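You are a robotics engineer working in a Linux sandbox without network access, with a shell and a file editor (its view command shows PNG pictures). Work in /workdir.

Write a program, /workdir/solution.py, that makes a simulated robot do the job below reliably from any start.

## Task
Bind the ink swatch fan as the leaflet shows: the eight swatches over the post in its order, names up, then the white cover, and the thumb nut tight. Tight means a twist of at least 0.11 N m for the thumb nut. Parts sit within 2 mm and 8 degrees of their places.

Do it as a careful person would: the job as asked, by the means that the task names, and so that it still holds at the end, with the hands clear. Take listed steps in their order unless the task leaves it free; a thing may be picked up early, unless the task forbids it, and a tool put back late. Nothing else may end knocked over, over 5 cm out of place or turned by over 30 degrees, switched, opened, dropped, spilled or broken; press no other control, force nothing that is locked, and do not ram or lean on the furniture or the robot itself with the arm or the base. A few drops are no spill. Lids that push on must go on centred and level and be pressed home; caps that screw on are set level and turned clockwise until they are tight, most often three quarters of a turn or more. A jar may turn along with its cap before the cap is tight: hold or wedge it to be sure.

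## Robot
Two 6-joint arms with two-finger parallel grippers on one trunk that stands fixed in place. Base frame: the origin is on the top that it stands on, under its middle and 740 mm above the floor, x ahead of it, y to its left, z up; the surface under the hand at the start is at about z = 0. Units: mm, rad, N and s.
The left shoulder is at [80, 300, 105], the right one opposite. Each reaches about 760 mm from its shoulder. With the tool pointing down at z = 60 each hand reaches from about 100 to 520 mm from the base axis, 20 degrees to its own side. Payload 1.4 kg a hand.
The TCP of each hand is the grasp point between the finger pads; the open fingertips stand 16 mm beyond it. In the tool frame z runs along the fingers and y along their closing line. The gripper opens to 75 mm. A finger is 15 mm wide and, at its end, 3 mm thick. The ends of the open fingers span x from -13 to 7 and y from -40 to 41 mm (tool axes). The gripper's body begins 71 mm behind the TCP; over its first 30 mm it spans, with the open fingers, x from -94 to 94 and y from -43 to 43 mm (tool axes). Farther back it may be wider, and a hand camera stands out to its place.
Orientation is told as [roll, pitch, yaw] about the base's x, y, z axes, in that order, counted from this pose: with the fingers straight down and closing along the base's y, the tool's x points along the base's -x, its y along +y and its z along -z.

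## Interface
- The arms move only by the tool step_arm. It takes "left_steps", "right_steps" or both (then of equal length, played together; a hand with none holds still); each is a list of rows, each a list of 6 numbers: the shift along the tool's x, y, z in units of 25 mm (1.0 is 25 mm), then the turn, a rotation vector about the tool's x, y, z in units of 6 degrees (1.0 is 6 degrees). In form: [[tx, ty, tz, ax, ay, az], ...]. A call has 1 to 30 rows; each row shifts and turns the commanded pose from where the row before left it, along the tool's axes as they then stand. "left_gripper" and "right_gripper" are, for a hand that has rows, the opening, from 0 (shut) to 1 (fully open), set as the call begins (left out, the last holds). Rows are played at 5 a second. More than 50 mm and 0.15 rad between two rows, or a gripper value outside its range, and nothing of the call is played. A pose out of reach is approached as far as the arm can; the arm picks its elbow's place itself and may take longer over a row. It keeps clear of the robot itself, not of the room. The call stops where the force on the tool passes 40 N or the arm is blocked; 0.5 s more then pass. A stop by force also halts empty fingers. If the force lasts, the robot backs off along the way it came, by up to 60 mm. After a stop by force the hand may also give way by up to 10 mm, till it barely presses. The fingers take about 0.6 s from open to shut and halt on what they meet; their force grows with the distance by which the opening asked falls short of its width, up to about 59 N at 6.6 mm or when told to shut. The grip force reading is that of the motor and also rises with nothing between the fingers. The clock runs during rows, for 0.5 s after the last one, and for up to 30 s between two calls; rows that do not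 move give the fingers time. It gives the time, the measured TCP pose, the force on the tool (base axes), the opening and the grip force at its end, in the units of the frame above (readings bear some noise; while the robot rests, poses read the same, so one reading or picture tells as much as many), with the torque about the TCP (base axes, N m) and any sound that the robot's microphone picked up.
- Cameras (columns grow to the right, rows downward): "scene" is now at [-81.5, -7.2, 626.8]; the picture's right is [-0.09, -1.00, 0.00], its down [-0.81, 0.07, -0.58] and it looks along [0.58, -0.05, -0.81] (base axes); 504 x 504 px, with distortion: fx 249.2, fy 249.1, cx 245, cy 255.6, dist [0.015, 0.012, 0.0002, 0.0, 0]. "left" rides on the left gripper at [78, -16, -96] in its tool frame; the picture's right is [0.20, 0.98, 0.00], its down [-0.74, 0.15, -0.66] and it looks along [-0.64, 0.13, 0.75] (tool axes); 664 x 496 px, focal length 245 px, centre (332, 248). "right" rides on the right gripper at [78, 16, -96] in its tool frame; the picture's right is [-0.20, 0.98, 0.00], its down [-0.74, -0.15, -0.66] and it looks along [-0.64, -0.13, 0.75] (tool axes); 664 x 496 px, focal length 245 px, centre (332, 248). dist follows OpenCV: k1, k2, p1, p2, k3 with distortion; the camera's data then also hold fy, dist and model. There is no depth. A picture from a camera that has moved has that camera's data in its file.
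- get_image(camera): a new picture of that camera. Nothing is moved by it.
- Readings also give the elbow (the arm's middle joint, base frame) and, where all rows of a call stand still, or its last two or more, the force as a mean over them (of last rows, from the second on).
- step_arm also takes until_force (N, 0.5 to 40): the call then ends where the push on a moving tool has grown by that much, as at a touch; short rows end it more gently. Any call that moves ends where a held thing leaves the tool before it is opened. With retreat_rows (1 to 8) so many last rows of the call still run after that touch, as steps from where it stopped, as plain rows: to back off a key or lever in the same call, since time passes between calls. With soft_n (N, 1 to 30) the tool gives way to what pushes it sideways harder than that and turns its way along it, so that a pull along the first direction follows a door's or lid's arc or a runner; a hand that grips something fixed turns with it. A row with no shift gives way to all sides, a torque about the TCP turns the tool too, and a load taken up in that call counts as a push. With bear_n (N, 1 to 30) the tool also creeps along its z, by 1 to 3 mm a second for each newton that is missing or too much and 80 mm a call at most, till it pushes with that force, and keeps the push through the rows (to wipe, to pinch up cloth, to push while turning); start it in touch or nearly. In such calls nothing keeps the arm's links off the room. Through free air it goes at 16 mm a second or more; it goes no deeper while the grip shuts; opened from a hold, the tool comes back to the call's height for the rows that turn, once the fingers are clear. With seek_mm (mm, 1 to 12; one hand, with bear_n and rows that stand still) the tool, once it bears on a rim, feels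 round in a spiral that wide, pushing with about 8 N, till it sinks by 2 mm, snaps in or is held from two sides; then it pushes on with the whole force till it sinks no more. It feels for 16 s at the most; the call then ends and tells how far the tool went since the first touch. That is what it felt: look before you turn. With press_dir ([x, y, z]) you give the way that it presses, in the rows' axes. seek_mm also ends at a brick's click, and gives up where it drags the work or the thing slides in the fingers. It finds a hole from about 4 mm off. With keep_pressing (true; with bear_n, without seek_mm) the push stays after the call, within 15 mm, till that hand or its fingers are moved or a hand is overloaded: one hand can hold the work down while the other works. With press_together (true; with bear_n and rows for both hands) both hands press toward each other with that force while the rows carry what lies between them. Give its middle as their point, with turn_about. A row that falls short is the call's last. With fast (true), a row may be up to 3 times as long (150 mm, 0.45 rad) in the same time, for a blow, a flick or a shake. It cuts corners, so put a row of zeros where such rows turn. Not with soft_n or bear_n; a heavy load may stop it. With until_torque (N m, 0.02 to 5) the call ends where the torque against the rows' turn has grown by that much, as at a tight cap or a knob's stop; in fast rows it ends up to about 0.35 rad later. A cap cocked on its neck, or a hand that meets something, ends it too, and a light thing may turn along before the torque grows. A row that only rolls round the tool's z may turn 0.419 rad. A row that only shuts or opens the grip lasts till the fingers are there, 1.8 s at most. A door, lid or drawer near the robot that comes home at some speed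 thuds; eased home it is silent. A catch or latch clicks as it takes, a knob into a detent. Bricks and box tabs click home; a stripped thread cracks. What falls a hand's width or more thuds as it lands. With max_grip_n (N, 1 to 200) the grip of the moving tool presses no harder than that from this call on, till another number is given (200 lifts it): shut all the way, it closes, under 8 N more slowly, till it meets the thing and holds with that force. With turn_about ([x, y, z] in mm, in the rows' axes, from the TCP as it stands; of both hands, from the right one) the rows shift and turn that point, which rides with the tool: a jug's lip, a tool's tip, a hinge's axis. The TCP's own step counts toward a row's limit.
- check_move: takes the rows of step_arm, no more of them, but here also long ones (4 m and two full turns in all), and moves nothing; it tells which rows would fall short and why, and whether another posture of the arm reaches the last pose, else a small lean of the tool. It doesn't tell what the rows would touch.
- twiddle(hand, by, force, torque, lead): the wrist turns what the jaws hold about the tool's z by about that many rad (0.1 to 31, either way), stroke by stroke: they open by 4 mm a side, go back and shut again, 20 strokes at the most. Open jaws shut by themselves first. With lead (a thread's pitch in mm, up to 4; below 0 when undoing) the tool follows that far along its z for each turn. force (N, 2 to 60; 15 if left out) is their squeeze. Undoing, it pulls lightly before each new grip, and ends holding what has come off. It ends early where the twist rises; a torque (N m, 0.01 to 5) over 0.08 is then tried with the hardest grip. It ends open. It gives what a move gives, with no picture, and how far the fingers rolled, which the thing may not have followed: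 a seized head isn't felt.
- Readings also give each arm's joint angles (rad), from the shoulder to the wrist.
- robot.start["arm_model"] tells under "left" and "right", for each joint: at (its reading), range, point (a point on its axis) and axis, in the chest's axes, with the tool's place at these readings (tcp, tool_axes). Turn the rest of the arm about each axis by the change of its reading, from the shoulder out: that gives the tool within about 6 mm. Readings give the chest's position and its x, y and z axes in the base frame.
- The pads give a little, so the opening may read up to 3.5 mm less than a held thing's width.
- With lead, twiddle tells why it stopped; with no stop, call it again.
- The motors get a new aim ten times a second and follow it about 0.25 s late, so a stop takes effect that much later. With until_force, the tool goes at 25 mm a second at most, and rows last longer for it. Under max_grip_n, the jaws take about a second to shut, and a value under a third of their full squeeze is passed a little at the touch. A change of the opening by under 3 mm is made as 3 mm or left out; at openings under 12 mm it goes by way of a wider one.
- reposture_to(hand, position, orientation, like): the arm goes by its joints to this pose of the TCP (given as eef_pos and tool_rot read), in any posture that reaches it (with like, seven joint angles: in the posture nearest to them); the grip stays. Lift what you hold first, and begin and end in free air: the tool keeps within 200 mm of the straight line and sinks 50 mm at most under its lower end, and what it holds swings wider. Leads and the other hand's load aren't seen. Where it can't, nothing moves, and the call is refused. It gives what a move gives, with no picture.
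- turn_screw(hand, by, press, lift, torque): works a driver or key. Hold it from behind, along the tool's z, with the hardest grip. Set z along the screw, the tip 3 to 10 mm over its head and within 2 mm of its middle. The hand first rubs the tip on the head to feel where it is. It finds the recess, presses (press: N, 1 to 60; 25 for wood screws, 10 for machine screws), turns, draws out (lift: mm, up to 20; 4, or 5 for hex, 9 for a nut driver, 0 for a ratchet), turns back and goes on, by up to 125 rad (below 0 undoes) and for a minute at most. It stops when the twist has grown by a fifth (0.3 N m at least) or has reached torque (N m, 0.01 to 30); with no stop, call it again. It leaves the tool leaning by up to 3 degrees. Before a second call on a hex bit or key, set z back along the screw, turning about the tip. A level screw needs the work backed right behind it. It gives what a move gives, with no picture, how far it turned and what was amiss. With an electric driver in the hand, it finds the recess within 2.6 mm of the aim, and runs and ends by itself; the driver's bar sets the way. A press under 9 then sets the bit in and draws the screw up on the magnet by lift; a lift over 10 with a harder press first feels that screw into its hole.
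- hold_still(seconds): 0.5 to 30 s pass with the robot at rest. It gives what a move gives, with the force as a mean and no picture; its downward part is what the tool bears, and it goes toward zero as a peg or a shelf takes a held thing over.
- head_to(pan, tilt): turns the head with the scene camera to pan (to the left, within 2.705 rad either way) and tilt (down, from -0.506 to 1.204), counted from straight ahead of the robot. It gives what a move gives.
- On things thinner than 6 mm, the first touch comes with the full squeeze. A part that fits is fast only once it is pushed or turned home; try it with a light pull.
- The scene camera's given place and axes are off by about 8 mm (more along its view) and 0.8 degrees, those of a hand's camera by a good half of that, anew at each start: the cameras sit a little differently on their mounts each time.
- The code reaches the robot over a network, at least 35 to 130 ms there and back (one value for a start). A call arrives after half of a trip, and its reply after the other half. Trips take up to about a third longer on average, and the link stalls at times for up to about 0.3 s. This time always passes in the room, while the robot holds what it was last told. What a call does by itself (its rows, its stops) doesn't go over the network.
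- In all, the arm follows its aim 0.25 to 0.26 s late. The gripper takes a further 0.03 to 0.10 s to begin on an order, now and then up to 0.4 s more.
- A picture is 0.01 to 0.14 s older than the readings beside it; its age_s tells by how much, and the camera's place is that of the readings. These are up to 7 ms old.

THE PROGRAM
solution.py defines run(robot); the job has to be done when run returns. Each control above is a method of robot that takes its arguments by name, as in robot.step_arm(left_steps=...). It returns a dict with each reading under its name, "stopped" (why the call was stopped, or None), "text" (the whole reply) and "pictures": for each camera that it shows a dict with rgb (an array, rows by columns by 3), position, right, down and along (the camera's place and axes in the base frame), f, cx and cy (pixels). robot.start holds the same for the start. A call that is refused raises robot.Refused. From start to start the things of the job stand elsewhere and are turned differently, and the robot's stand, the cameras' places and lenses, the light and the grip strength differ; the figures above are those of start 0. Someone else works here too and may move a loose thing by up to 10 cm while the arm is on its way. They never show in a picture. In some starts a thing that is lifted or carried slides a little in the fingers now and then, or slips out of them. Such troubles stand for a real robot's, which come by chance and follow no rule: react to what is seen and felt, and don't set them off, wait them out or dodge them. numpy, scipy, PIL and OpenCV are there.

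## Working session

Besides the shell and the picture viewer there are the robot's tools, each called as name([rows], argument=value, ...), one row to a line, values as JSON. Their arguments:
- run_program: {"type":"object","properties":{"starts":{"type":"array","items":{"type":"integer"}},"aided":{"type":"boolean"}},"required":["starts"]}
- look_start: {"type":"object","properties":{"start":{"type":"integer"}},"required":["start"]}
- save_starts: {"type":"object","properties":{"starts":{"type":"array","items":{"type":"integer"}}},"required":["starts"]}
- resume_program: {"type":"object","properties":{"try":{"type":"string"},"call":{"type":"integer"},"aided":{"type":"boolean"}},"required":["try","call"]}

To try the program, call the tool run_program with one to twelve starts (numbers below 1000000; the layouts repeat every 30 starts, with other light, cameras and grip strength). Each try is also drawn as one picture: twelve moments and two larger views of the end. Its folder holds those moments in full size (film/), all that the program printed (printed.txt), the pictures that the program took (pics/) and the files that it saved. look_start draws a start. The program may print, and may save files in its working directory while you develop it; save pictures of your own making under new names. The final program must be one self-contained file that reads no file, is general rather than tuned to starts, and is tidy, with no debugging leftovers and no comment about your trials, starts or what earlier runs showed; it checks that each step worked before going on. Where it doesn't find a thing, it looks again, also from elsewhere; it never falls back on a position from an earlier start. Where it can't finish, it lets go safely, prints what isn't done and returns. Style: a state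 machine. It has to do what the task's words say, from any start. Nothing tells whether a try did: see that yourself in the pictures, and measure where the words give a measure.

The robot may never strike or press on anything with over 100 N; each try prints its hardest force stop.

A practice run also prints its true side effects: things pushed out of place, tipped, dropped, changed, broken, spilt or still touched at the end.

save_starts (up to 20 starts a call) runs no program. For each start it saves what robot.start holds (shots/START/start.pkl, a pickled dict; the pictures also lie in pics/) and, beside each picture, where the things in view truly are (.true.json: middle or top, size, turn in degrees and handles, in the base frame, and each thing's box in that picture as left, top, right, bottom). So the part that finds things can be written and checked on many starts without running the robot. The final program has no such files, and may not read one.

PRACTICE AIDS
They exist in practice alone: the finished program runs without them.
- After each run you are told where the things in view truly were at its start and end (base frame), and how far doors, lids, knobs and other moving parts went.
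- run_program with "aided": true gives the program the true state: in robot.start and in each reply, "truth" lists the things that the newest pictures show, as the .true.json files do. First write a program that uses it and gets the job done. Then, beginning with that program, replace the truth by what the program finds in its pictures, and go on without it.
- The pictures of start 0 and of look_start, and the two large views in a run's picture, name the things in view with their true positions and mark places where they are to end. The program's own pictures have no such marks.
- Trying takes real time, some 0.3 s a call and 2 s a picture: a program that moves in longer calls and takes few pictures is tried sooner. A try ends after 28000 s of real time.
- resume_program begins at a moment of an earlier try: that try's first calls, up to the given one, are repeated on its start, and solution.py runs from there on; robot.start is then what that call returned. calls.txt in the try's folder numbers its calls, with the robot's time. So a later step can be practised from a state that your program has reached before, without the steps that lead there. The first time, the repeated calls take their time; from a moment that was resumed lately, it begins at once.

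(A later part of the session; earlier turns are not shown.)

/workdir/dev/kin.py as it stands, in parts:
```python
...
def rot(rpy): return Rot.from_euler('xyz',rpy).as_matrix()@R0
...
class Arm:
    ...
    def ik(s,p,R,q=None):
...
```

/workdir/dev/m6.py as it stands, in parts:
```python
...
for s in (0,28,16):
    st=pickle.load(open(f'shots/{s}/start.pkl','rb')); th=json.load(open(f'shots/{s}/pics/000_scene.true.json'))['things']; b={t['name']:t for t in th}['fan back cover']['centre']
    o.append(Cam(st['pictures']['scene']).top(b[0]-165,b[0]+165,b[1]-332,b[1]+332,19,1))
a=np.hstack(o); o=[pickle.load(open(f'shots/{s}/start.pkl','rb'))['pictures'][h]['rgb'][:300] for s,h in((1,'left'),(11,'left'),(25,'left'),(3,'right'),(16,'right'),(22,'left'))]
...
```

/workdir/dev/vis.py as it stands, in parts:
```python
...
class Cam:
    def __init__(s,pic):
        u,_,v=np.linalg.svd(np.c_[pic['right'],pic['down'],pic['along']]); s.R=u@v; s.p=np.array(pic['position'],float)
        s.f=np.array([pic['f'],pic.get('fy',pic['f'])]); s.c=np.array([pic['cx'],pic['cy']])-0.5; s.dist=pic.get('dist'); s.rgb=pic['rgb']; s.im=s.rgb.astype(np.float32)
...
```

View /workdir/view/t.png

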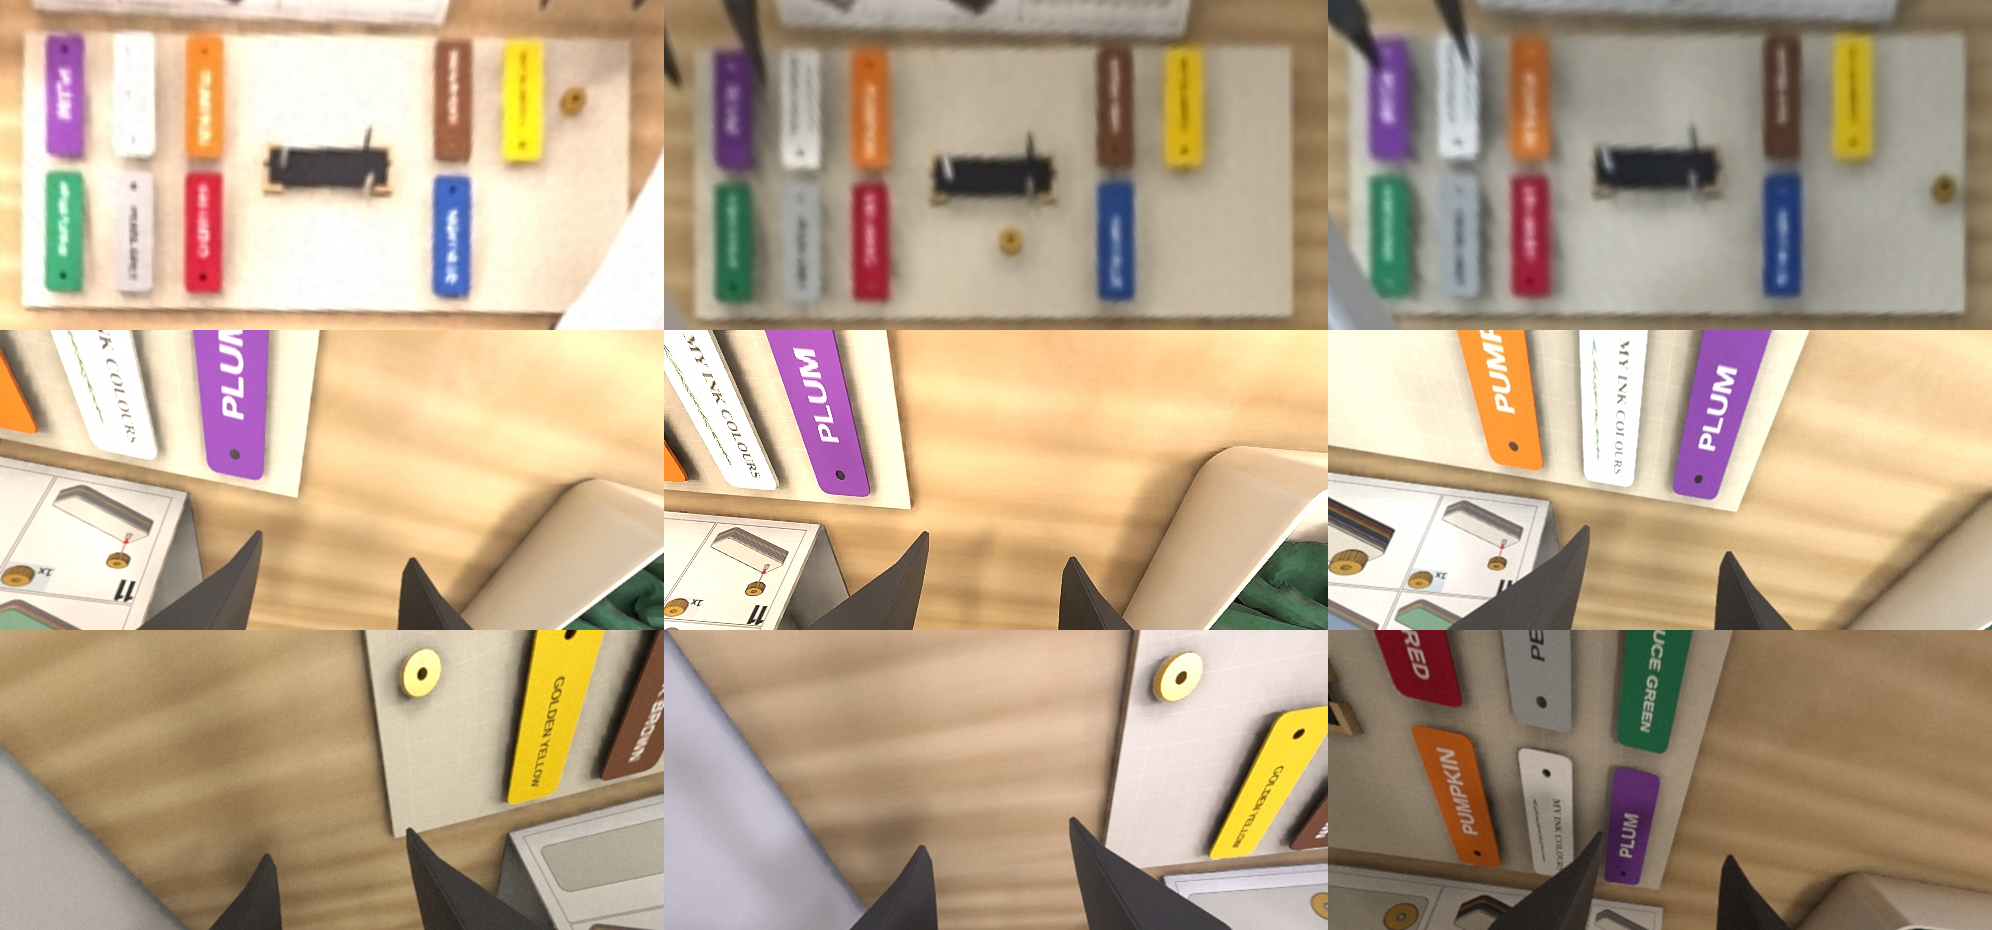

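```bash
cd /workdir; cat > dev/m7.py <<'E'
import sys; sys.path.insert(0,'dev')
from kin import *
np.set_printoptions(suppress=True,linewidth=200,precision=1)
for s in(0,15):
    st,L=pickle.load(open(f'runs/004_start{s}/log.pkl','rb')); A=Arm(st,'left'); pq=None;pc=None;k=0
    for e in L:
        if e[0]=='move' and e[1]=='left':
            r=e[2]; qr=np.array(r['left_joint angles'])[J]; q,_=A.ik(np.array(r['left_eef_pos']),rot(r['left_tool_rot']),qr); c,_=A.ik(*e[3],qr); k+=1
            if pq is not None and k<26 and (s==0 or k<16): print(k,'dcmd',np.round((c-pc)*1000).astype(int),'dq',np.round((q-pq)*1000).astype(int),'lag',np.round((c-q)*1000).astype(int))
            pq,pc=q,c
E
python3 dev/m7.py
```

```text
2 dcmd [ 138 -254  317  -63    0  138] dq [ 141 -228  304  -62    1  143] lag [  5 -17  15  -6   6   7]
3 dcmd [ -44  106  -21 -259   20 -569] dq [ -38   84   -5 -262   25 -556] lag [-1  5 -1 -2  1 -6]
4 dcmd [-122   44  -40  169  -20 1101] dq [-121   51  -46  162  -17 1089] lag [-2 -2  5  5 -2  7]
5 dcmd [ 235  196 -269   73    0 -464] dq [ 228  177 -248   69   -2 -450] lag [  5  17 -16   9   0  -6]
6 dcmd [  159    11   -17     5     0 -1411] dq [  162    40   -35    16     2 -1415] lag [  3 -11   3  -2  -2  -2]
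7 dcmd [  -8   54 -136 -124 -161    9] dq [  -3   32 -126 -117 -157    8] lag [-2 10 -8 -9 -6 -1]
8 dcmd [  55  146 -191   37   12   54] dq [  50  145 -193   27    2   51] lag [ 3 10 -6  1  4  2]
9 dcmd [ -5   9 -15   7  -1  -5] dq [ -3   7 -10   2   1   1] lag [  1  13 -11   6   2  -4]
10 dcmd [ -5   9 -15   7  -1  -5] dq [  0  11 -20  10   1   0] lag [-4 11 -6  2  0 -9]
11 dcmd [ -5   9 -16   7  -1  -5] dq [ -5  13 -21   9  -1  -5] lag [-4  7 -1  1  0 -9]
12 dcmd [ 5 -9 16 -7  1  5] dq [ 1  0  0  0  0 -1] lag [ 0 -2 14 -6  1 -3]
13 dcmd [ 5 -9 15 -7  1  5] dq [ 3 -4 18 -6  1  2] lag [ 2 -8 12 -7  1  1]
14 dcmd [ 5 -9 15 -7  1  5] dq [ 3 -2 16 -3  0  4] lag [  4 -15  11 -11   2   2]
15 dcmd [ -4 -12  20  -7  -1  -4] dq [-1 -7 17 -7 -1 -2] lag [  1 -20  14 -11   3   0]
16 dcmd [ -4 -12  19  -7  -1  -4] dq [ -2 -10  17  -7   0  -1] lag [ -1 -21  16 -11   2  -3]
17 dcmd [ -4 -12  19  -7  -1  -4] dq [ -2 -13  19  -4   1   0] lag [ -2 -20  16 -13   0  -6]
18 dcmd [  4  12 -19   7   1   4] dq [ 1  1 -1  0  0 -1] lag [ 0 -9 -2 -6  1 -2]
19 dcmd [  4  12 -19   7   1   4] dq [  2   1 -19   2   0   1] lag [ 2  1 -2 -1  2  1]
20 dcmd [  4  12 -20   7   1   4] dq [  2   3 -22   6   0   0] lag [ 4 10  0  0  2  4]
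21 dcmd [  0   1 -18  17   0   0] dq [  0   6 -21  18  -1   0] lag [ 4  5  3 -1  3  5]
22 dcmd [  0   2 -18  17   0   0] dq [  1   1 -17  16   0   1] lag [3 6 2 0 3 4]
23 dcmd [  0  -1  18 -17   0   0] dq [ 0 -1  2 -3 -1  0] lag [  3   5  18 -14   4   4]
24 dcmd [  0  -1  18 -17   0   0] dq [  0  -1  19 -19   0   2] lag [  4   5  16 -12   4   2]
25 dcmd [  0  -3   5 -10  11  52] dq [  2   0  14 -17  12  53] lag [ 2  2  8 -5  3  1]
2 dcmd [  42 -301  307   -6    0   42] dq [  39 -307  307   -7    0   39] lag [ 7  0  2  1  7 10]
3 dcmd [  20  119   -7 -277  -57 -499] dq [  30  107    2 -274  -43 -482] lag [-3 12 -7 -2 -8 -6]
4 dcmd [-132  112 -101  154   57 1084] dq [-130  117 -100  149   51 1078] lag [-5  6 -7  3 -1  0]
5 dcmd [ 328   45  -51    6    0 -370] dq [ 321   42  -47    4    0 -358] lag [  2  10 -11   4  -1 -12]
6 dcmd [  200   -69    78    -8     0 -1370] dq [  201   -42    55     0     1 -1375] lag [  1 -17  11  -4  -2  -8]
7 dcmd [  19   54 -120  -85 -215   35] dq [  21   31 -101  -85 -212   31] lag [-1  7 -8 -3 -5 -3]
8 dcmd [ 97  91 -67 -44  16  98] dq [ 96  90 -62 -49   7  96] lag [  1   8 -13   2   3  -2]
9 dcmd [ -6   9 -11   3  -1  -6] dq [ -4   9 -13  -1   0  -1] lag [ -1   8 -11   6   2  -6]
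10 dcmd [ -6   9 -11   3  -1  -6] dq [ -1  10 -14   5  -1  -3] lag [-5  7 -8  4  2 -8]
11 dcmd [ -5   9 -11   3  -1  -6] dq [ -6  10 -14   5   0  -5] lag [-5  6 -6  3  1 -8]
12 dcmd [ 6 -9 11 -3  1  6] dq [ 1 -3  3 -3  0  3] lag [ 0  0  3  3  2 -5]
13 dcmd [ 6 -9 11 -3  1  6] dq [ 2  1  8  0 -1  0] lag [ 4 -9  7 -1  3  0]
14 dcmd [ 6 -9 11 -3  1  6] dq [ 4 -3 11  0  1  4] lag [  5 -16   7  -4   3   2]
15 dcmd [-7 -7  8  0 -1 -7] dq [ 0 -9  8  0  1  0] lag [ -1 -14   8  -4   1  -5]
```

```bash
mkdir -p /workdir/src; cd /workdir; cat > src/a_geometry.py <<'E'
"""Bind the ink swatch fan: eight swatches over the post, the white cover, the thumb nut.

The scene camera maps the board. The hand cameras fit the outlines of the known parts, which
gives the places of the parts and teaches each arm how far its motor readings are off. The left
hand threads every part; a part that it cannot take the right way round is first laid out anew.
Units are mm, rad and N.
"""
import cv2
import numpy as np
from scipy.spatial.transform import Rotation

# The leaflet's order, from the back cover up.
ORDER = ("red", "orange", "yellow", "green", "blue", "purple", "brown", "grey", "cover")

# A plate's frame has its origin in the middle of its top face and its x towards the hole.
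PLATE_LENGTH, PLATE_WIDTH, CORNER_RADIUS = 120.0, 38.0, 6.0
HOLE_AT, HOLE_RADIUS = 45.0, 3.4
BOARD_LENGTH, BOARD_WIDTH, BOARD_TOP = 620.0, 280.0, 10.0
REST_TOP = 19.0          # top of the swatches' rests and of the back cover in its jig
BLOCK_TOP = 18.6         # top of the jig's corner blocks
POST_TOP, PIN_TOP = 48.0, 45.0
PIN_AT = (-35.0, 22.5)
NUT_RADIUS, NUT_HEIGHT, NUT_HEAD, NUT_BORE = 12.0, 13.0, 10.0, 3.0
LEAFLET_GAP, LEAFLET_LEAN, LEAFLET_HEIGHT = 12.0, np.radians(26), 270.0

# Colours against the board's: log brightness, log red/green, log green/blue.
COLOURS = {
    "red": (-0.91, 1.25, -0.40), "orange": (-0.50, 0.50, 0.67), "yellow": (-0.41, 0.12, 1.37),
    "green": (-0.72, -0.82, 0.20), "blue": (-0.79, -0.44, -0.65), "purple": (-0.52, 0.43, -0.75),
    "brown": (-0.89, 0.29, 0.18), "grey": (-0.04, -0.06, -0.10), "cover": (0.22, -0.05, -0.09),
    "back": (-1.32, -0.01, -0.10), "nut": (-0.55, 0.17, 0.52), "blocks": (-0.12, 0.10, 0.22),
    "board": (0.0, 0.0, 0.0),
}
PALE = ("grey", "cover")

# The gripper in the tool frame.
FULL_OPENING = 75.0
TIP = np.array([3.5, 0.0, 16.0])        # middle of the fingers' ends
TIP_HALF_WIDTH = 3.5
TIP_CORNER = np.array([7.0, 38.5, 16.0])  # the point of an open finger that its camera sees highest
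TOOL_DOWN = np.diag([-1.0, 1.0, -1.0])
UP = np.array([0.0, 0.0, 1.0])


# ---------------------------------------------------------------- poses

def turn(rotvec):
    return Rotation.from_rotvec(rotvec).as_matrix()


def pose(position=(0, 0, 0), rotation=None):
    result = np.eye(4)
    result[:3, 3] = position
    if rotation is not None:
        result[:3, :3] = rotation
    return result


def flat_pose(x, y, z, yaw):
    return pose((x, y, z), turn(yaw * UP))


def inverse(frame):
    return pose(-frame[:3, :3].T @ frame[:3, 3], frame[:3, :3].T)


def carry(frame, points):
    """Points given in a frame, in that frame's parent."""
    return np.asarray(points, float) @ frame[:3, :3].T + frame[:3, 3]


def nudge(frame, twist):
    """The frame shifted by twist[:3] and turned about its origin by twist[3:]."""
    return pose(frame[:3, 3] + twist[:3], turn(twist[3:]) @ frame[:3, :3])


def shifted(frame, shift):
    return pose(frame[:3, 3] + shift, frame[:3, :3])


def twist_between(start, end):
    spin = Rotation.from_matrix(end[:3, :3] @ start[:3, :3].T).as_rotvec()
    return np.r_[end[:3, 3] - start[:3, 3], spin]


def yaw_of(frame):
    return np.arctan2(frame[1, 0], frame[0, 0])


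def tilt_of(frame):
    return np.arccos(np.clip(frame[2, 2], -1, 1))


def wrap(angle):
    return (angle + np.pi) % (2 * np.pi) - np.pi


def square_up(matrix):
    u, _, vt = np.linalg.svd(matrix)
    return u @ vt


def spread(x, y, z, roll, pitch, yaw):
    """Covariance of a twist from standard deviations in mm and degrees."""
    return np.diag(np.r_[x, y, z, np.radians([roll, pitch, yaw])] ** 2)


def grid(xs, ys, z):
    x, y = np.meshgrid(xs, ys, indexing="ij")
    return np.stack([x, y, np.full(x.shape, float(z))], -1)


# ---------------------------------------------------------------- shapes

def line_edge(start, end, normal, step):
    count = int(np.hypot(*np.subtract(end, start)) / step) + 1
    return np.linspace(start, end, count), np.tile(normal, (count, 1))


def box_edges(length, width, corner, step):
    a, b = length / 2, width / 2
    return [edge for s in (1, -1) for edge in (
        line_edge((corner - a, s * b), (a - corner, s * b), (0, s), step),
        line_edge((s * a, corner - b), (s * a, b - corner), (s, 0), step * 0.7))]


def round_edge(centre_x, radius, outward, count):
    angles = np.arange(count) * 2 * np.pi / count
    normals = np.c_[np.cos(angles), np.sin(angles)]
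    return normals * radius + (centre_x, 0), normals * outward


class Shape:
    """The edges of a thing's top face, with the side that drops below them."""

    def __init__(self, edges, side, size=None, bore=None):
        rim_count = sum(len(points) for points, _ in edges)
        edges = edges + ([bore] if bore else [])
        self.points, self.normals = (
            np.pad(np.vstack([edge[i] for edge in edges]).astype(float), ((0, 0), (0, 1)))
            for i in (0, 1))
        self.rim = np.arange(len(self.points)) < rim_count
        self.side = side
        self.size = size


def thickness(name):
    return 3.0 if name in ("cover", "back") else 2.0


def plate_shape(name):
    bore = None if name == "back" else round_edge(HOLE_AT, HOLE_RADIUS, -1, 14)
    return Shape(box_edges(PLATE_LENGTH, PLATE_WIDTH, CORNER_RADIUS + 0.5, 3.0), thickness(name),
                 (PLATE_LENGTH, PLATE_WIDTH, thickness(name)), bore)


def block_edges():
    """Outer edges of the jig's four L-shaped corner blocks."""
    return [edge for a in (1, -1) for b in (1, -1) for edge in (
        line_edge((a * 65.3, b * 6.5), (a * 65.3, b * 23), (a, 0), 1.2),
        line_edge((a * 47.5, b * 24.3), (a * 64, b * 24.3), (0, b), 1.2),
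        line_edge((a * 61.5, b * 5.0), (a * 64.2, b * 5.0), (0, -b), 1.2))]


SHAPES = {name: plate_shape(name) for name in ORDER + ("back",)}
SHAPES["blocks"] = Shape(block_edges(), 0.0)
SHAPES["board"] = Shape(box_edges(BOARD_LENGTH, BOARD_WIDTH, 3.0, 7.0), BOARD_TOP)
SHAPES["nut"] = Shape([round_edge(0, NUT_RADIUS, 1, 48)], NUT_HEAD,
                      (2 * NUT_RADIUS, 2 * NUT_RADIUS, NUT_HEIGHT), round_edge(0, NUT_BORE, -1, 14))


class Thing:
    """A shape at a pose, with the covariance of that pose."""

    def __init__(self, name, frame, doubt):
        self.name, self.frame, self.doubt = name, frame, doubt
        self.shape = SHAPES[name]

    @property
    def position(self):
        return self.frame[:3, 3]

    def covers(self, points, margin):
        """Which points lie over or under the thing, or within the margin of it."""
        local = carry(inverse(self.frame), points)
        half = np.array(self.shape.size[:2]) / 2 + margin
        return (np.abs(local[..., :2]) < half).all(-1)

    def hides(self, eye, points, margin):
        """Which points the thing hides from the eye."""
        length, width, height = self.shape.size
        low = np.array([-length / 2 - margin, -width / 2 - margin, -height])
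        high = np.array([length / 2 + margin, width / 2 + margin, 0.0])
        local = inverse(self.frame)
        origin = carry(local, eye)
        rays = carry(local, points) - origin + 1e-9
        a, b = (low - origin) / rays, (high - origin) / rays
        enter, leave = np.minimum(a, b).max(-1), np.maximum(a, b).min(-1)
        return (enter < leave) & (enter < 1 - 1e-3) & (leave > 0)


def lying(shift, yaw):
    """Doubt about a thing that lies flat at a known height."""
    return spread(shift, shift, 0.05, 0.03, 0.03, yaw)


FIXED = lying(0.02, 0.01)

E
cat > src/b_vision.py <<'E'

# ---------------------------------------------------------------- pictures

def colour_features(rgb, board):
    logs = np.log((rgb + 12.0) / (board + 12.0))
    return np.stack([logs.mean(-1), logs[..., 0] - logs[..., 1], logs[..., 1] - logs[..., 2]], -1)


def likeness(features, name):
    """From 0 to 1: how well colour features match a part, in light or in shade."""
    brightness, *hue = COLOURS[name]
    hue_spread = 0.05 + 0.2 * np.hypot(*hue)
    light_spread = 0.5 if name == "nut" else 0.35
    distance = (((features[..., 0] - brightness) / light_spread) ** 2
                + ((features[..., 1:] - hue) ** 2).sum(-1) / hue_spread ** 2)
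    return np.exp(-0.5 * distance).astype(np.float32)


def camera_frame(picture):
    axes = np.c_[picture["right"], picture["down"], picture["along"]]
    return pose(picture["position"], square_up(axes))


class View:
    """A picture with its camera, which rides at `mount` on the pose `carrier`."""

    def __init__(self, picture, carrier=None, mount=None):
        self.rgb = picture["rgb"].astype(np.float32)
        self.focal = np.array([picture["f"], picture.get("fy", picture["f"])])
        self.centre = np.array([picture["cx"], picture["cy"]]) - 0.5
        self.distortion = picture.get("dist")
        self.carrier = camera_frame(picture) if carrier is None else carrier
        self.mount = np.eye(4) if mount is None else mount
        self.clear = np.ones(self.rgb.shape[:2], np.float32)
        self.board_colour = np.percentile(self.rgb[:len(self.rgb) // 2], 70, axis=(0, 1))

    @property
    def camera(self):
        return self.carrier @ self.mount

    @property
    def eye(self):
        return self.camera[:3, 3]

    def pixels(self, local):
        """Pixels of points in the camera's frame; those behind it land far outside."""
        depth = local[..., 2:]
        xy = np.where(depth > 5, local[..., :2] / np.maximum(depth, 5), 9.0)
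        if self.distortion is not None:
            k1, k2, p1, p2, k3 = self.distortion
            x, y = xy[..., :1], xy[..., 1:]
            r2 = x * x + y * y
            xy = xy * (1 + k1 * r2 + k2 * r2 ** 2 + k3 * r2 ** 3) + np.concatenate(
                [2 * p1 * x * y + p2 * (r2 + 2 * x * x), p1 * (r2 + 2 * y * y) + 2 * p2 * x * y], -1)
        return xy * self.focal + self.centre

    def project(self, points):
        return self.pixels(carry(inverse(self.camera), points))

    def sample(self, pixels, image=None):
        image = self.rgb if image is None else image
        flat = np.clip(pixels, -1e4, 1e4).astype(np.float32).reshape(-1, pixels.shape[-2], 2)
        values = cv2.remap(image, flat[..., 0], flat[..., 1], cv2.INTER_LINEAR, borderValue=0)
        return values.reshape(pixels.shape[:-1] + image.shape[2:])

    def sees(self, points):
        return self.sample(self.project(points), self.clear) > 0.99

    def features(self, points):
        return colour_features(self.sample(self.project(points)), self.board_colour)

    def mask_gripper(self, opening):
        hulls = [[(x, s * (opening / 2 + y), z) for z, xs, ys in (
            (17, (-2, 8), (-0.5, 4)), (-62, (-62, 16), (-0.5, 23))) for x in xs for y in ys]
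            for s in (1, -1)]
        for hull in hulls:
            pixels = self.pixels(carry(inverse(self.mount), hull))
            cv2.fillConvexPoly(self.clear, cv2.convexHull(pixels.round().astype(np.int32)), 0.0)
        self.clear[330:] = 0
        self.clear = cv2.erode(self.clear, np.ones((7, 7), np.uint8))

    def balance(self, board, things):
        """Take the board's colour from where it lies bare."""
        points = carry(board.frame, grid(np.arange(-296, 297, 8.0), np.arange(-128, 129, 8.0), 0))
        points = points.reshape(-1, 3)
        bare = self.sees(points)
        for thing in things:
            if thing.shape.size:
                bare &= ~thing.covers(points, 10) & ~thing.hides(self.eye, points, 6)
        if bare.sum() > 20:
            colours = self.sample(self.project(points[bare]))
            brightness = colours.sum(1)
            self.board_colour = np.median(colours[brightness >= np.percentile(brightness, 30)], 0)


# ---------------------------------------------------------------- fitting outlines

def find_edges(view, thing, reach, occluders):
    """Look along the normals of a thing's outline for the edges in the picture.

    Returns the outline's indices, the pixels found, the normals in the picture, which of them
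    were in view and which showed an edge.
    """
    shape, frame = thing.shape, thing.frame
    points, normals = carry(frame, shape.points), shape.normals @ frame[:3, :3].T
    visible = view.sees(points) & view.sees(points + 2 * normals)
    for other in occluders:
        if other is not thing and other.shape.size:
            visible &= ~other.hides(view.eye, points, 1.5)
    index = np.flatnonzero(visible)
    if not len(index):
        return index, np.zeros((0, 2)), np.zeros((0, 2)), np.zeros(0, bool)
    points, normals = points[index], normals[index]
    top = view.project(points)
    along = view.project(points + 0.2 * np.cross(frame[:3, 2], normals)) - top
    along /= np.linalg.norm(along, axis=1, keepdims=True) + 1e-9
    across = along[:, ::-1] * (1, -1)
    across *= np.sign(((view.project(points + 0.2 * normals) - top) * across).sum(1))[:, None]
    side = ((view.project(points - shape.side * frame[:3, 2]) - top) * across).sum(1)
    side = np.where(shape.rim[index], np.maximum(side, 0), 0)
    steps = np.arange(-reach - 1.5, reach + 1.6, 0.5)

    def profile(offset):
        line = top[:, None] + (steps + offset[:, None])[..., None] * across[:, None]
        return sum(view.sample(line + k * along[:, None]) for k in (-0.8, 0, 0.8)) / 3

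    def slope(colours):
        return np.sqrt(np.linalg.norm(colours[:, 4:-1] - colours[:, 1:-4], axis=2))

    upper = profile(np.zeros(len(top)))
    strength = (slope(upper) + slope(profile(side))) / 2
    offsets = (steps[4:-1] + steps[1:-4]) / 2
    inside = likeness(colour_features(upper[:, :-5], view.board_colour), thing.name)
    inside = cv2.dilate(inside, np.array([[1, 1, 1, 0, 0]], np.uint8))
    score = strength * (0.4 + inside) * np.exp(-0.25 * (offsets / reach) ** 2)
    rows, best = np.arange(len(top)), np.clip(score.argmax(1), 1, len(offsets) - 2)
    for _ in range(2):
        climb = np.stack([strength[rows, best + k] for k in (-1, 0, 1)]).argmax(0) - 1
        best = np.clip(best + climb, 1, len(offsets) - 2)
    a, b, c = (strength[rows, best + k] for k in (-1, 0, 1))
    offset = offsets[best] + 0.5 * np.clip(0.5 * (a - c) / np.minimum(a - 2 * b + c, -1e-6), -1, 1)
    found = (b > 2.6) & (b >= a) & (b >= c)
    return index, top + offset[:, None] * across, across, found


def edge_terms(view, thing, edges):
    """Residuals in pixels, the outline's points, and each residual's slope by its point."""
    index, pixels, across, found = edges
    points = carry(thing.frame, thing.shape.points[index[found]])
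    local = carry(inverse(view.camera), points)
    normal = across[found]
    residuals = ((view.pixels(local) - pixels[found]) * normal).sum(1)
    slope = np.c_[normal, -(normal * local[:, :2]).sum(1) / local[:, 2]]
    return residuals, points, slope * (view.focal[0] / local[:, 2:]) @ view.camera[:3, :3].T


def fit_outlines(view, doubt, things, reach, occluders=()):
    """Move the camera and the things, each within its doubt, till the outlines match.

    Returns the camera's remaining doubt and, by name, each thing's matching edge points as
    (count, share of those in view).
    """
    size = 6 * (len(things) + 1)
    prior = np.zeros((size, size))
    for k, covariance in enumerate([doubt] + [thing.doubt for thing in things]):
        prior[6 * k:6 * k + 6, 6 * k:6 * k + 6] = np.linalg.inv(covariance)
    origins = [view.carrier] + [thing.frame for thing in things]
    state = np.zeros(size)
    for span in [r for r in (12, 8, 5, 3) if r <= reach] + [2, 1.5]:
        edges = [find_edges(view, thing, span, [*things, *occluders]) for thing in things]
        for scale in (span / 2, span / 3, span / 4):
            normal, gradient, matches = prior.copy(), prior @ state, {}
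            for k, (thing, found) in enumerate(zip(things, edges), 1):
                residuals, points, slope = edge_terms(view, thing, found)
                jacobian = np.c_[-slope, -np.cross(points - view.carrier[:3, 3], slope),
                                 slope, np.cross(points - thing.position, slope)]
                weights = 2.0 / (1 + (residuals / scale) ** 2) ** 1.5
                columns = np.r_[0:6, 6 * k:6 * k + 6]
                normal[np.ix_(columns, columns)] += jacobian.T @ (jacobian * weights[:, None])
                gradient[columns] += jacobian.T @ (weights * residuals)
                count = int((np.abs(residuals) < 0.7).sum())
                matches[thing.name] = count, count / max(len(found[0]), 1)
            state -= np.linalg.solve(normal, gradient)
            view.carrier = nudge(origins[0], state[:6])
            for k, thing in enumerate(things, 1):
                thing.frame = nudge(origins[k], state[6 * k:6 * k + 6])
    return np.linalg.inv(normal)[:6, :6], matches


def match_colours(view, things, doubt, move_camera, occluders=()):
    """Random search for the twist, of the camera or of one thing, that lays outlines on colours."""
    features = colour_features(view.rgb, view.board_colour)
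    probes = []
    for thing in things:
        rim = np.flatnonzero(thing.shape.rim)[::3]
        points, normals = thing.shape.points[rim], thing.shape.normals[rim]
        points = carry(thing.frame, np.r_[points - 3 * normals, points + 4 * normals])
        weights = np.repeat([1.0, -0.8], len(rim))
        for other in occluders:
            if other is not thing and other.shape.size:
                weights *= ~other.hides(view.eye, points, 2)
        probes.append((points, weights, likeness(features, thing.name) * view.clear))
    pivot = view.carrier[:3, 3] if move_camera else things[0].position
    to_camera = inverse(view.camera)
    random = np.random.default_rng(0)
    mean, covariance, stiffness = np.zeros(6), 1.5 * doubt, np.linalg.inv(doubt)
    for blur in (7, 5, 4, 3, 2, 1.5, 1):
        twists = mean + random.standard_normal((700, 6)) @ np.linalg.cholesky(covariance).T
        spins = turn(twists[:, 3:])
        scores = -0.3 * ((twists @ stiffness) * twists).sum(1)
        for points, weights, image in probes:
            if move_camera:
                moved = (points - pivot - twists[:, None, :3]) @ spins + pivot
            else:
                moved = (points - pivot) @ spins.transpose(0, 2, 1) + pivot + twists[:, None, :3]
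            soft = cv2.GaussianBlur(image, (0, 0), blur)
            scores += view.sample(view.pixels(carry(to_camera, moved)), soft) @ weights
        elite = twists[np.argsort(-scores)[:35]]
        mean, covariance = elite.mean(0), 1.5 * np.cov(elite.T) + 0.002 * doubt
    if move_camera:
        view.carrier = nudge(view.carrier, mean)
    else:
        things[0].frame = nudge(things[0].frame, mean)


def colour_share(view, thing, occluders=()):
    """How well the visible part of a thing's top face has the thing's colour; None if unseen."""
    rim = thing.shape.rim
    points = carry(thing.frame, thing.shape.points[rim] - 4 * thing.shape.normals[rim])
    visible = view.sees(points)
    for other in occluders:
        if other is not thing and other.shape.size:
            visible &= ~other.hides(view.eye, points, 1)
    if visible.sum() < 12:
        return None
    return float(likeness(view.features(points[visible]), thing.name).mean())


# ---------------------------------------------------------------- searching a plane

CELL = 2.0


def search_plane(view, name, centre, half_size, height, taken=()):
    """The best place for a part on a level plane: (score from 0 to 1, pose)."""
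    xs, ys = (np.arange(c - h, c + h, CELL) for c, h in zip(centre, half_size))
    points = grid(xs, ys, height)
    image = likeness(view.features(points), name) * view.sees(points)
    for thing in taken:
        image *= ~thing.covers(points, 2)
    span = np.arange(-72, 73, CELL)
    u, v = np.meshgrid(span, span, indexing="ij")
    best = (-1.0, None)
    for yaw in [0.0] if name == "nut" else np.radians(np.arange(0, 180, 5)):
        if name == "nut":
            outside = np.hypot(u, v) - NUT_RADIUS
        else:
            along, across = u * np.cos(yaw) + v * np.sin(yaw), v * np.cos(yaw) - u * np.sin(yaw)
            outside = np.maximum(np.abs(along) - PLATE_LENGTH / 2, np.abs(across) - PLATE_WIDTH / 2)
        inner, ring = (outside < -1) & (outside > -10), (outside > 3) & (outside < 10)
        kernel = (inner / inner.sum() - ring / ring.sum()).astype(np.float32)
        scores = cv2.filter2D(image, -1, kernel, borderType=cv2.BORDER_REPLICATE)
        i, j = np.unravel_index(scores.argmax(), scores.shape)
        if scores[i, j] > best[0]:
            best = float(scores[i, j]), flat_pose(xs[i], ys[j], height, yaw)
    return best


def hole_end_evidence(view, plate):
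    """Above 0 if the hole is at the plate's +x end: the print lies towards the other one."""
    def marks(xs, ys):
        points = carry(plate.frame, grid(xs, ys, 0))
        margins = carry(plate.frame, grid(xs, (-15.0, -14.0, 14.0, 15.0), 0))
        ground = np.median(view.features(margins), axis=1, keepdims=True)
        contrast = np.linalg.norm(view.features(points) - ground, axis=2)
        return contrast.mean() if view.sees(points).all() else np.nan

    bare, across = np.arange(27.0, 37.0), np.arange(-8.0, 8.1)
    return float(np.nan_to_num(marks(-bare, across) - marks(bare, across)))

E
cat > dev/t_survey.py <<'E'
import pickle,json,sys,time
exec(open('src/a_geometry.py').read()+open('src/b_vision.py').read())
np.set_printoptions(suppress=True,linewidth=200,precision=2)
for s in range(30):
    st=pickle.load(open(f'shots/{s}/start.pkl','rb')); T={t['name'].replace(' swatch','').replace('fan front ','').replace('thumb ','').replace('fan back cover','back'):t for t in json.load(open(f'shots/{s}/pics/000_scene.true.json'))['things']}
    t0=time.time(); v=View(st['pictures']['scene'])
    v.board_colour=np.median(v.sample(v.project(grid(np.arange(260,380,8.),np.arange(-100,100,8.),10).reshape(-1,3))),0)
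    sc,fr=search_plane(v,'back',(320,0),(180,260),REST_TOP)
    back=Thing('back',fr,lying(3,3)); fit_outlines(v,FIXED,[back],2)
    board=Thing('board',shifted(back.frame,(0,0,-9)),lying(3,2)); v.balance(board,[back])
    th=[back];o=[f'back {sc:.2f}']
    for n in [n for n in ORDER if n not in PALE]+['cover','grey','nut']:
        sc,fr=search_plane(v,n,back.position,(175,350),21,th); t=Thing(n,fr,lying(3,3)); th.append(t)
        e=np.linalg.norm(t.position[:2]-back.position[:2]-np.array(T[n]['centre'][:2])+T['back']['centre'][:2])
        ev=''
        if n!='nut':
            h=hole_end_evidence(v,t)*-np.cos(yaw_of(t.frame)-np.radians(T[n]['yaw'])); ev=f'/{h:.2f}'
        o.append(f"{n[:3]} {sc:.2f}{ev}"+(f' BAD{e:.0f}' if e>9 else ''))
    print(s,*o,round(time.time()-t0,1))
E
python3 dev/t_survey.py
```

```text
0 back 0.36 red 0.77/0.37 ora 0.82/0.37 yel 0.66/-0.05 gre 0.70/0.24 blu 0.64/0.19 pur 0.75/-0.01 bro 0.62/0.30 cov 0.69/0.00 gre 0.37/0.00 BAD229 nut 0.58 1.6
1 back 0.47 red 0.82/0.46 ora 0.85/0.41 yel 0.71/0.02 gre 0.84/0.24 blu 0.86/0.23 pur 0.86/-0.03 bro 0.88/0.33 cov 0.75/0.08 gre 0.72/0.16 nut 0.71 1.5
2 back 0.48 red 0.76/0.44 ora 0.81/0.24 yel 0.61/-0.05 gre 0.80/0.24 blu 0.82/0.26 pur 0.80/-0.02 bro 0.84/0.33 cov 0.77/0.09 gre 0.67/0.18 nut 0.77 1.5
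3 back 0.46 red 0.78/0.50 ora 0.82/0.28 yel 0.65/-0.09 gre 0.80/0.29 blu 0.82/0.25 pur 0.81/-0.02 bro 0.89/0.32 cov 0.78/0.10 gre 0.74/0.17 nut 0.69 1.5
4 back 0.54 red 0.76/0.39 ora 0.81/0.24 yel 0.71/-0.00 gre 0.80/0.19 blu 0.85/0.19 pur 0.78/-0.00 bro 0.87/0.25 cov 0.78/0.06 gre 0.64/0.15 nut 0.69 1.5
5 back 0.42 red 0.67/0.26 ora 0.73/0.24 yel 0.66/-0.12 gre 0.50/-0.10 BAD9 blu 0.76/0.14 pur 0.74/-0.01 bro 0.82/0.31 cov 0.83/0.06 gre 0.68/0.15 nut 0.65 1.5
6 back 0.53 red 0.62/0.26 ora 0.65/0.11 yel 0.54/0.04 gre 0.66/0.11 BAD9 blu 0.74/0.14 pur 0.66/-0.01 BAD9 bro 0.75/0.24 cov 0.67/0.07 gre 0.61/0.18 nut 0.70 1.5
7 back 0.38 red 0.67/0.24 ora 0.73/0.18 yel 0.61/0.19 gre 0.68/0.13 blu 0.76/0.15 pur 0.58/0.02 bro 0.83/0.27 cov 0.68/0.07 gre 0.66/0.18 nut 0.70 1.5
8 back 0.55 red 0.78/0.44 ora 0.80/0.25 yel 0.68/0.03 gre 0.83/0.23 blu 0.82/0.24 pur 0.87/-0.01 bro 0.86/0.31 cov 0.76/0.08 gre 0.69/0.18 nut 0.71 BAD9 1.5
9 back 0.15 red 0.75/0.22 ora 0.78/0.17 yel 0.71/-0.02 gre 0.80/0.19 blu 0.84/0.24 pur 0.81/0.01 bro 0.82/0.30 cov 0.71/0.08 gre 0.67/0.16 nut 0.65 1.5
10 back 0.46 red 0.75/0.33 ora 0.82/0.27 yel 0.69/-0.11 gre 0.80/0.24 blu 0.82/0.26 pur 0.82/-0.03 bro 0.87/0.32 cov 0.75/0.10 gre 0.72/0.18 nut 0.70 1.5
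11 back 0.21 red 0.76/0.43 ora 0.75/0.22 yel 0.59/-0.01 gre 0.74/0.27 blu 0.81/0.19 pur 0.79/0.01 BAD9 bro 0.86/0.34 cov 0.73/0.12 gre 0.71/0.19 nut 0.74 1.5
12 back 0.26 red 0.88/0.62 ora 0.85/0.41 yel 0.67/-0.10 gre 0.90/0.33 blu 0.92/0.27 pur 0.90/-0.02 bro 0.93/0.31 cov 0.79/0.07 gre 0.71/0.23 nut 0.80 1.5
13 back 0.25 red 0.74/0.30 ora 0.82/0.27 yel 0.67/-0.09 gre 0.81/0.22 blu 0.80/0.25 pur 0.83/0.01 bro 0.85/0.30 cov 0.76/0.06 gre 0.70/0.18 nut 0.69 1.5
14 back 0.45 red 0.64/0.22 ora 0.64/0.15 yel 0.59/0.07 gre 0.69/0.14 blu 0.76/0.10 pur 0.72/0.00 bro 0.81/0.27 cov 0.65/0.09 gre 0.60/0.17 nut 0.56 1.5
15 back 0.47 red 0.81/0.49 ora 0.83/0.35 yel 0.74/-0.05 gre 0.87/0.35 blu 0.88/0.28 pur 0.91/-0.02 bro 0.90/0.42 cov 0.70/0.11 gre 0.69/0.17 nut 0.60 1.5
16 back 0.46 red 0.56/0.15 ora 0.59/0.21 yel 0.54/0.04 gre 0.63/0.14 blu 0.70/0.12 pur 0.62/-0.09 bro 0.73/0.19 cov 0.65/0.07 gre 0.61/0.15 nut 0.56 1.4
17 back 0.34 red 0.63/0.36 ora 0.72/0.16 yel 0.58/0.08 gre 0.71/0.12 blu 0.70/0.08 pur 0.71/0.04 BAD9 bro 0.74/0.30 cov 0.76/0.05 gre 0.70/0.16 nut 0.65 BAD11 1.4
18 back 0.31 red 0.80/0.30 ora 0.81/0.14 yel 0.68/-0.08 gre 0.81/0.22 blu 0.86/0.23 pur 0.79/-0.02 bro 0.84/0.38 cov 0.76/0.10 gre 0.63/0.22 nut 0.67 1.5
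19 back 0.32 red 0.71/0.35 ora 0.70/0.24 yel 0.67/0.15 gre 0.76/0.17 blu 0.79/0.19 pur 0.76/-0.00 bro 0.84/0.24 cov 0.68/0.06 gre 0.63/0.13 nut 0.62 1.5
20 back 0.55 red 0.77/0.45 ora 0.83/0.35 yel 0.66/-0.08 gre 0.83/0.26 blu 0.80/0.15 pur 0.74/-0.02 bro 0.87/0.34 cov 0.71/0.08 gre 0.72/0.21 nut 0.69 1.4
21 back 0.30 red 0.85/0.61 ora 0.80/0.37 yel 0.71/-0.15 gre 0.86/0.35 blu 0.89/0.30 pur 0.86/-0.00 bro 0.90/0.34 cov 0.80/0.13 gre 0.67/0.22 nut 0.80 1.4
22 back 0.58 red 0.82/0.58 ora 0.85/0.39 yel 0.76/-0.07 gre 0.84/0.25 blu 0.89/0.28 pur 0.86/-0.05 bro 0.89/0.29 cov 0.75/0.06 gre 0.60/0.17 nut 0.74 BAD9 1.5
23 back 0.54 red 0.76/0.44 ora 0.80/0.18 yel 0.60/-0.08 gre 0.79/0.25 blu 0.83/0.27 pur 0.80/-0.02 bro 0.87/0.35 cov 0.75/0.10 gre 0.69/0.19 nut 0.73 1.5
24 back 0.51 red 0.88/0.57 ora 0.83/0.38 yel 0.66/-0.03 gre 0.68/-0.05 blu 0.94/0.30 pur 0.89/-0.01 bro 0.93/0.33 cov 0.69/0.06 gre 0.69/0.18 nut 0.87 1.4
25 back 0.52 red 0.80/0.44 ora 0.83/0.30 yel 0.67/-0.11 gre 0.64/-0.14 blu 0.84/0.22 pur 0.87/-0.01 bro 0.87/0.31 cov 0.78/0.07 gre 0.73/0.16 nut 0.76 1.5
26 back 0.53 red 0.76/0.37 ora 0.78/0.24 yel 0.69/0.01 gre 0.77/0.23 blu 0.84/0.18 pur 0.77/0.02 bro 0.85/0.30 cov 0.76/0.07 gre 0.63/0.16 nut 0.68 1.5
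27 back 0.58 red 0.77/0.31 ora 0.82/0.27 yel 0.71/0.00 gre 0.87/0.21 blu 0.83/0.20 pur 0.83/-0.06 bro 0.88/0.22 cov 0.69/0.09 gre 0.62/0.18 nut 0.68 1.4
28 back 0.41 red 0.54/0.14 ora 0.60/0.07 yel 0.56/0.15 gre 0.57/0.06 blu 0.65/0.06 pur 0.48/0.04 bro 0.76/0.23 cov 0.69/0.07 gre 0.64/0.18 nut 0.59 1.5
29 back 0.54 red 0.92/0.55 ora 0.84/0.33 yel 0.68/-0.01 gre 0.67/-0.09 blu 0.93/0.26 pur 0.92/-0.02 bro 0.93/0.30 cov 0.75/0.10 gre 0.71/0.21 nut 0.70 1.5
```

```bash
cd /workdir; cat > src/c_arm.py <<'E'

# ---------------------------------------------------------------- the arms

JOINTS = [0, 1, 3, 4, 5, 6]     # the places of the six real joints in the robot's lists
JOINT_FRICTION = np.array([6, 12, 12, 9, 7, 10]) * 1e-3   # how far a joint trails its command


class Kinematics:
    """One arm's joint geometry, as the motors read it."""

    def __init__(self, model, chest):
        self.rest = np.array(model["at"])[JOINTS]
        self.limits = np.array(model["range"])[JOINTS]
        self.points = np.array(model["point"])[JOINTS] + chest
        self.axes = np.array(model["axis"])[JOINTS]
        self.axes /= np.linalg.norm(self.axes, axis=1, keepdims=True)
        self.tool = pose(np.array(model["tcp"]) + chest, square_up(np.array(model["tool_axes"]).T))
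        roll_point, roll_axis = self.points[5], self.axes[5]
        wrist = roll_point + roll_axis * ((self.points[4] - roll_point) @ roll_axis)
        self.wrist = carry(inverse(self.tool), wrist)
        outward = np.cross(self.axes[1], UP)
        plane = [(p - self.points[0]) @ outward + 1j * p[2] for p in (*self.points[1:4], wrist)]
        self.shoulder, self.links = plane[0], np.diff(plane)
        tool_z = self.tool[:3, 2]
        self.signs = np.sign([self.axes[0] @ UP, -1, -1, -1,
                              np.cross(self.axes[4], tool_z) @ self.axes[1], roll_axis @ tool_z])
        self.rest_angles = self.angles(self.tool)[0]

    def forward(self, joints):
        """The tool's pose, and each joint's axis and a point on it."""
        frame, points, axes = np.eye(4), [], []
        for point, axis, angle in zip(self.points, self.axes, joints - self.rest):
            points.append(carry(frame, point))
            axes.append(frame[:3, :3] @ axis)
            spin = turn(axis * angle)
            frame = frame @ pose(point - spin @ point, spin)
        return frame @ self.tool, np.array(points), np.array(axes)

    def angles(self, tool):
        """Geometric angles of the six joints for a pose, and the elbow's bend."""
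        wrist = carry(tool, self.wrist)
        radial = wrist[:2] - self.points[0, :2]
        heading = np.arctan2(radial[1], radial[0])
        x_axis, _, z_axis = tool[:3, :3].T @ turn(heading * UP)
        hand = np.angle(z_axis[0] + 1j * z_axis[2])
        upper, fore, last = np.abs(self.links)
        span = np.hypot(*radial) + 1j * wrist[2] - last * np.exp(1j * hand) - self.shoulder
        bend = np.arccos(np.clip((abs(span) ** 2 - upper ** 2 - fore ** 2) / (2 * upper * fore), -1, 1))
        lift = np.angle(span) + np.arctan2(fore * np.sin(bend), upper + fore * np.cos(bend))
        swing_axis = np.array([np.sin(hand), 0, -np.cos(hand)])
        roll = np.arctan2(np.cross(swing_axis, x_axis) @ z_axis, swing_axis @ x_axis)
        return np.array([heading, lift, -bend, hand - lift + bend, np.arcsin(z_axis[1]), roll]), bend

    def solve(self, tool):
        """Joint angles for a pose, and their least margin to a limit or to the stretched arm."""
        angles, bend = self.angles(tool)
        joints = self.rest + self.signs * wrap(angles - self.rest_angles)
        margins = np.r_[joints - self.limits[:, 0], self.limits[:, 1] - joints, (bend - 0.3) / 2]
        return joints, margins.min()


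class ReadingError:
    """Kalman filter for the twist from the tool's read pose to its true pose.

    The twist is a sum of effects that follow the posture, plus a rest that fades as the arm
    moves on, plus the joints' play.
    """

    REST = spread(2.5, 2.5, 2.0, 0.5, 0.5, 0.5)
    PLAY = spread(0.7, 0.7, 0.4, 0.08, 0.08, 0.12)

    def __init__(self, kinematics, joints):
        self.kinematics, self.joints = kinematics, joints
        count = self.effects(joints).shape[1]
        self.state = np.zeros(count)
        self.covariance = np.eye(count)
        self.covariance[-6:, -6:] = self.REST

    def effects(self, joints):
        tool, points, axes = self.kinematics.forward(joints)
        outward, degree, none = np.cross(axes[1], UP), np.radians(1), np.zeros(3)
        stretch = ((tool[:3, 3] - points[0]) @ outward - 330) / 120
        turns = [3.5 * axes[1], 2 * axes[4], 2.5 * axes[5], UP, 0.7 * outward,
                 0.7 * stretch * axes[1], *(0.5 * tool[:3, :3].T)]
        shifts = [*(7 * np.eye(3)), *(2 * tool[:3, :3].T), 4 * outward, 4 * axes[1],
                  3 * stretch * outward, 2 * stretch * UP]
        offsets = [np.r_[np.cross(axis, tool[:3, 3] - point), axis] * 0.8 * degree
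                   for point, axis in zip(points[:5], axes)]
        return np.array([np.r_[none, axis * degree] for axis in turns]
                        + [np.r_[shift, none] for shift in shifts] + offsets + list(np.eye(6))).T

    def memory(self, joints):
        fade = np.ones(len(self.state))
        fade[-6:] = np.exp(-np.linalg.norm((joints - self.joints) * [2, 1, 1, 1, 1, 0.6]) / 1.2)
        return fade

    def twist(self, joints):
        return self.effects(joints) @ (self.state * self.memory(joints))

    def advance(self, joints):
        """Go on to a new posture; gives the doubt about the twist there."""
        fade = self.memory(joints)
        self.joints, self.state = joints, self.state * fade
        self.covariance *= np.outer(fade, fade)
        self.covariance[-6:, -6:] += (1 - fade[-1] ** 2) * self.REST + 0.5 * self.PLAY
        effects = self.effects(joints)
        return effects @ self.covariance @ effects.T + 0.2 * self.PLAY

    def learn(self, twist, doubt_before, doubt_after):
        gain = self.covariance @ self.effects(self.joints).T @ np.linalg.inv(doubt_before)
        self.state += gain @ (twist - self.twist(self.joints))
        self.covariance -= gain @ (doubt_before - doubt_after) @ gain.T

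E
cat > dev/exp2.py <<'E'
class A:
    def __init__(s,robot,h):
        s.robot,s.h=robot,h; s.r=robot.start; s.k=Kinematics(robot.start['arm_model'][h],np.array(robot.start['chest position'])); s.cmd=s.read()
    def read(s): return pose(s.r[s.h+'_eef_pos'],Rotation.from_euler('xyz',s.r[s.h+'_tool_rot']).as_matrix()@TOOL_DOWN)
    def play(s,frames,**kw):
        rows=[]
        for f in frames:
            d=inverse(s.cmd)@f; rows.append(list(d[:3,3]/25)+list(Rotation.from_matrix(d[:3,:3]).as_rotvec(degrees=True)/6)); s.cmd=f
        s.r=s.robot.step_arm(**{s.h+'_steps':rows},**kw)
    def line(s,T,n):
        tw=twist_between(s.cmd,T); c=s.cmd; s.play([nudge(c,tw*(i+1)/n) for i in range(n)])
    def dither(s,T,amps,sg):
        q,_=s.k.solve(T); s.play([s.k.forward(q+JOINT_FRICTION*sg*a*(-1)**i)[0] for i,a in enumerate(amps)]+[s.k.forward(q)[0]])
def run(robot):
    np.set_printoptions(suppress=True,linewidth=200,precision=1)
    a=A(robot,'left'); print(a.k.solve(a.cmd),robot.start['left_joint angles'])
    T0=pose((320,50,90),turn(-np.pi/2*UP)@turn([0,-.26,0])@TOOL_DOWN); a.line(T0,16)
    rng=np.random.default_rng(0); sg=np.array([1,1,-1,1,-1,1])
    for name,amps in (('int',None),('d8',np.linspace(1.5,0.3,8)),('d14',np.linspace(1.5,0.2,14)),('d14big',np.linspace(2.2,0.3,14)),('d26',np.linspace(1.6,0.2,26))):
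        E=[]
        for trial in range(6):
            T=shifted(T0,rng.uniform(-3,3,3)); e=[]
            if amps is None:
                for it in range(6):
                    a.line(nudge(a.cmd,twist_between(a.read(),T)),1); e.append(twist_between(T,a.read())[:3])
            else:
                C=T
                for it in range(3):
                    a.dither(C,amps,sg); tw=twist_between(a.read(),T); e.append(-tw[:3]); C=nudge(C,tw)
            E.append(e)
        E=np.array(E); print(name,'rms by iteration',np.sqrt((E**2).mean(0)).round(2).tolist(),'first mean',E[:,0].mean(0))
    for trial in range(3):
        a.dither(T0,np.linspace(1.5,0.2,14),sg); p=a.read(); o=[]
        for k in range(6): a.line(shifted(a.cmd,(0,0,-2)),1); o.append(twist_between(p,a.read())[:3].round(1).tolist())
        print('down',o)
    for trial in range(3):
        a.dither(T0,np.linspace(1.5,0.2,14),sg); p=a.read(); o=[]; C=T0
        for k in range(4): C=shifted(C,(0,0,-3)); a.dither(C,np.linspace(1.2,0.3,10),sg); o.append(twist_between(p,a.read())[:3].round(1).tolist())
        print('down dither',o)
E
cat src/a_geometry.py src/c_arm.py dev/exp2.py > solution.py
```

```text
(no output)
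```

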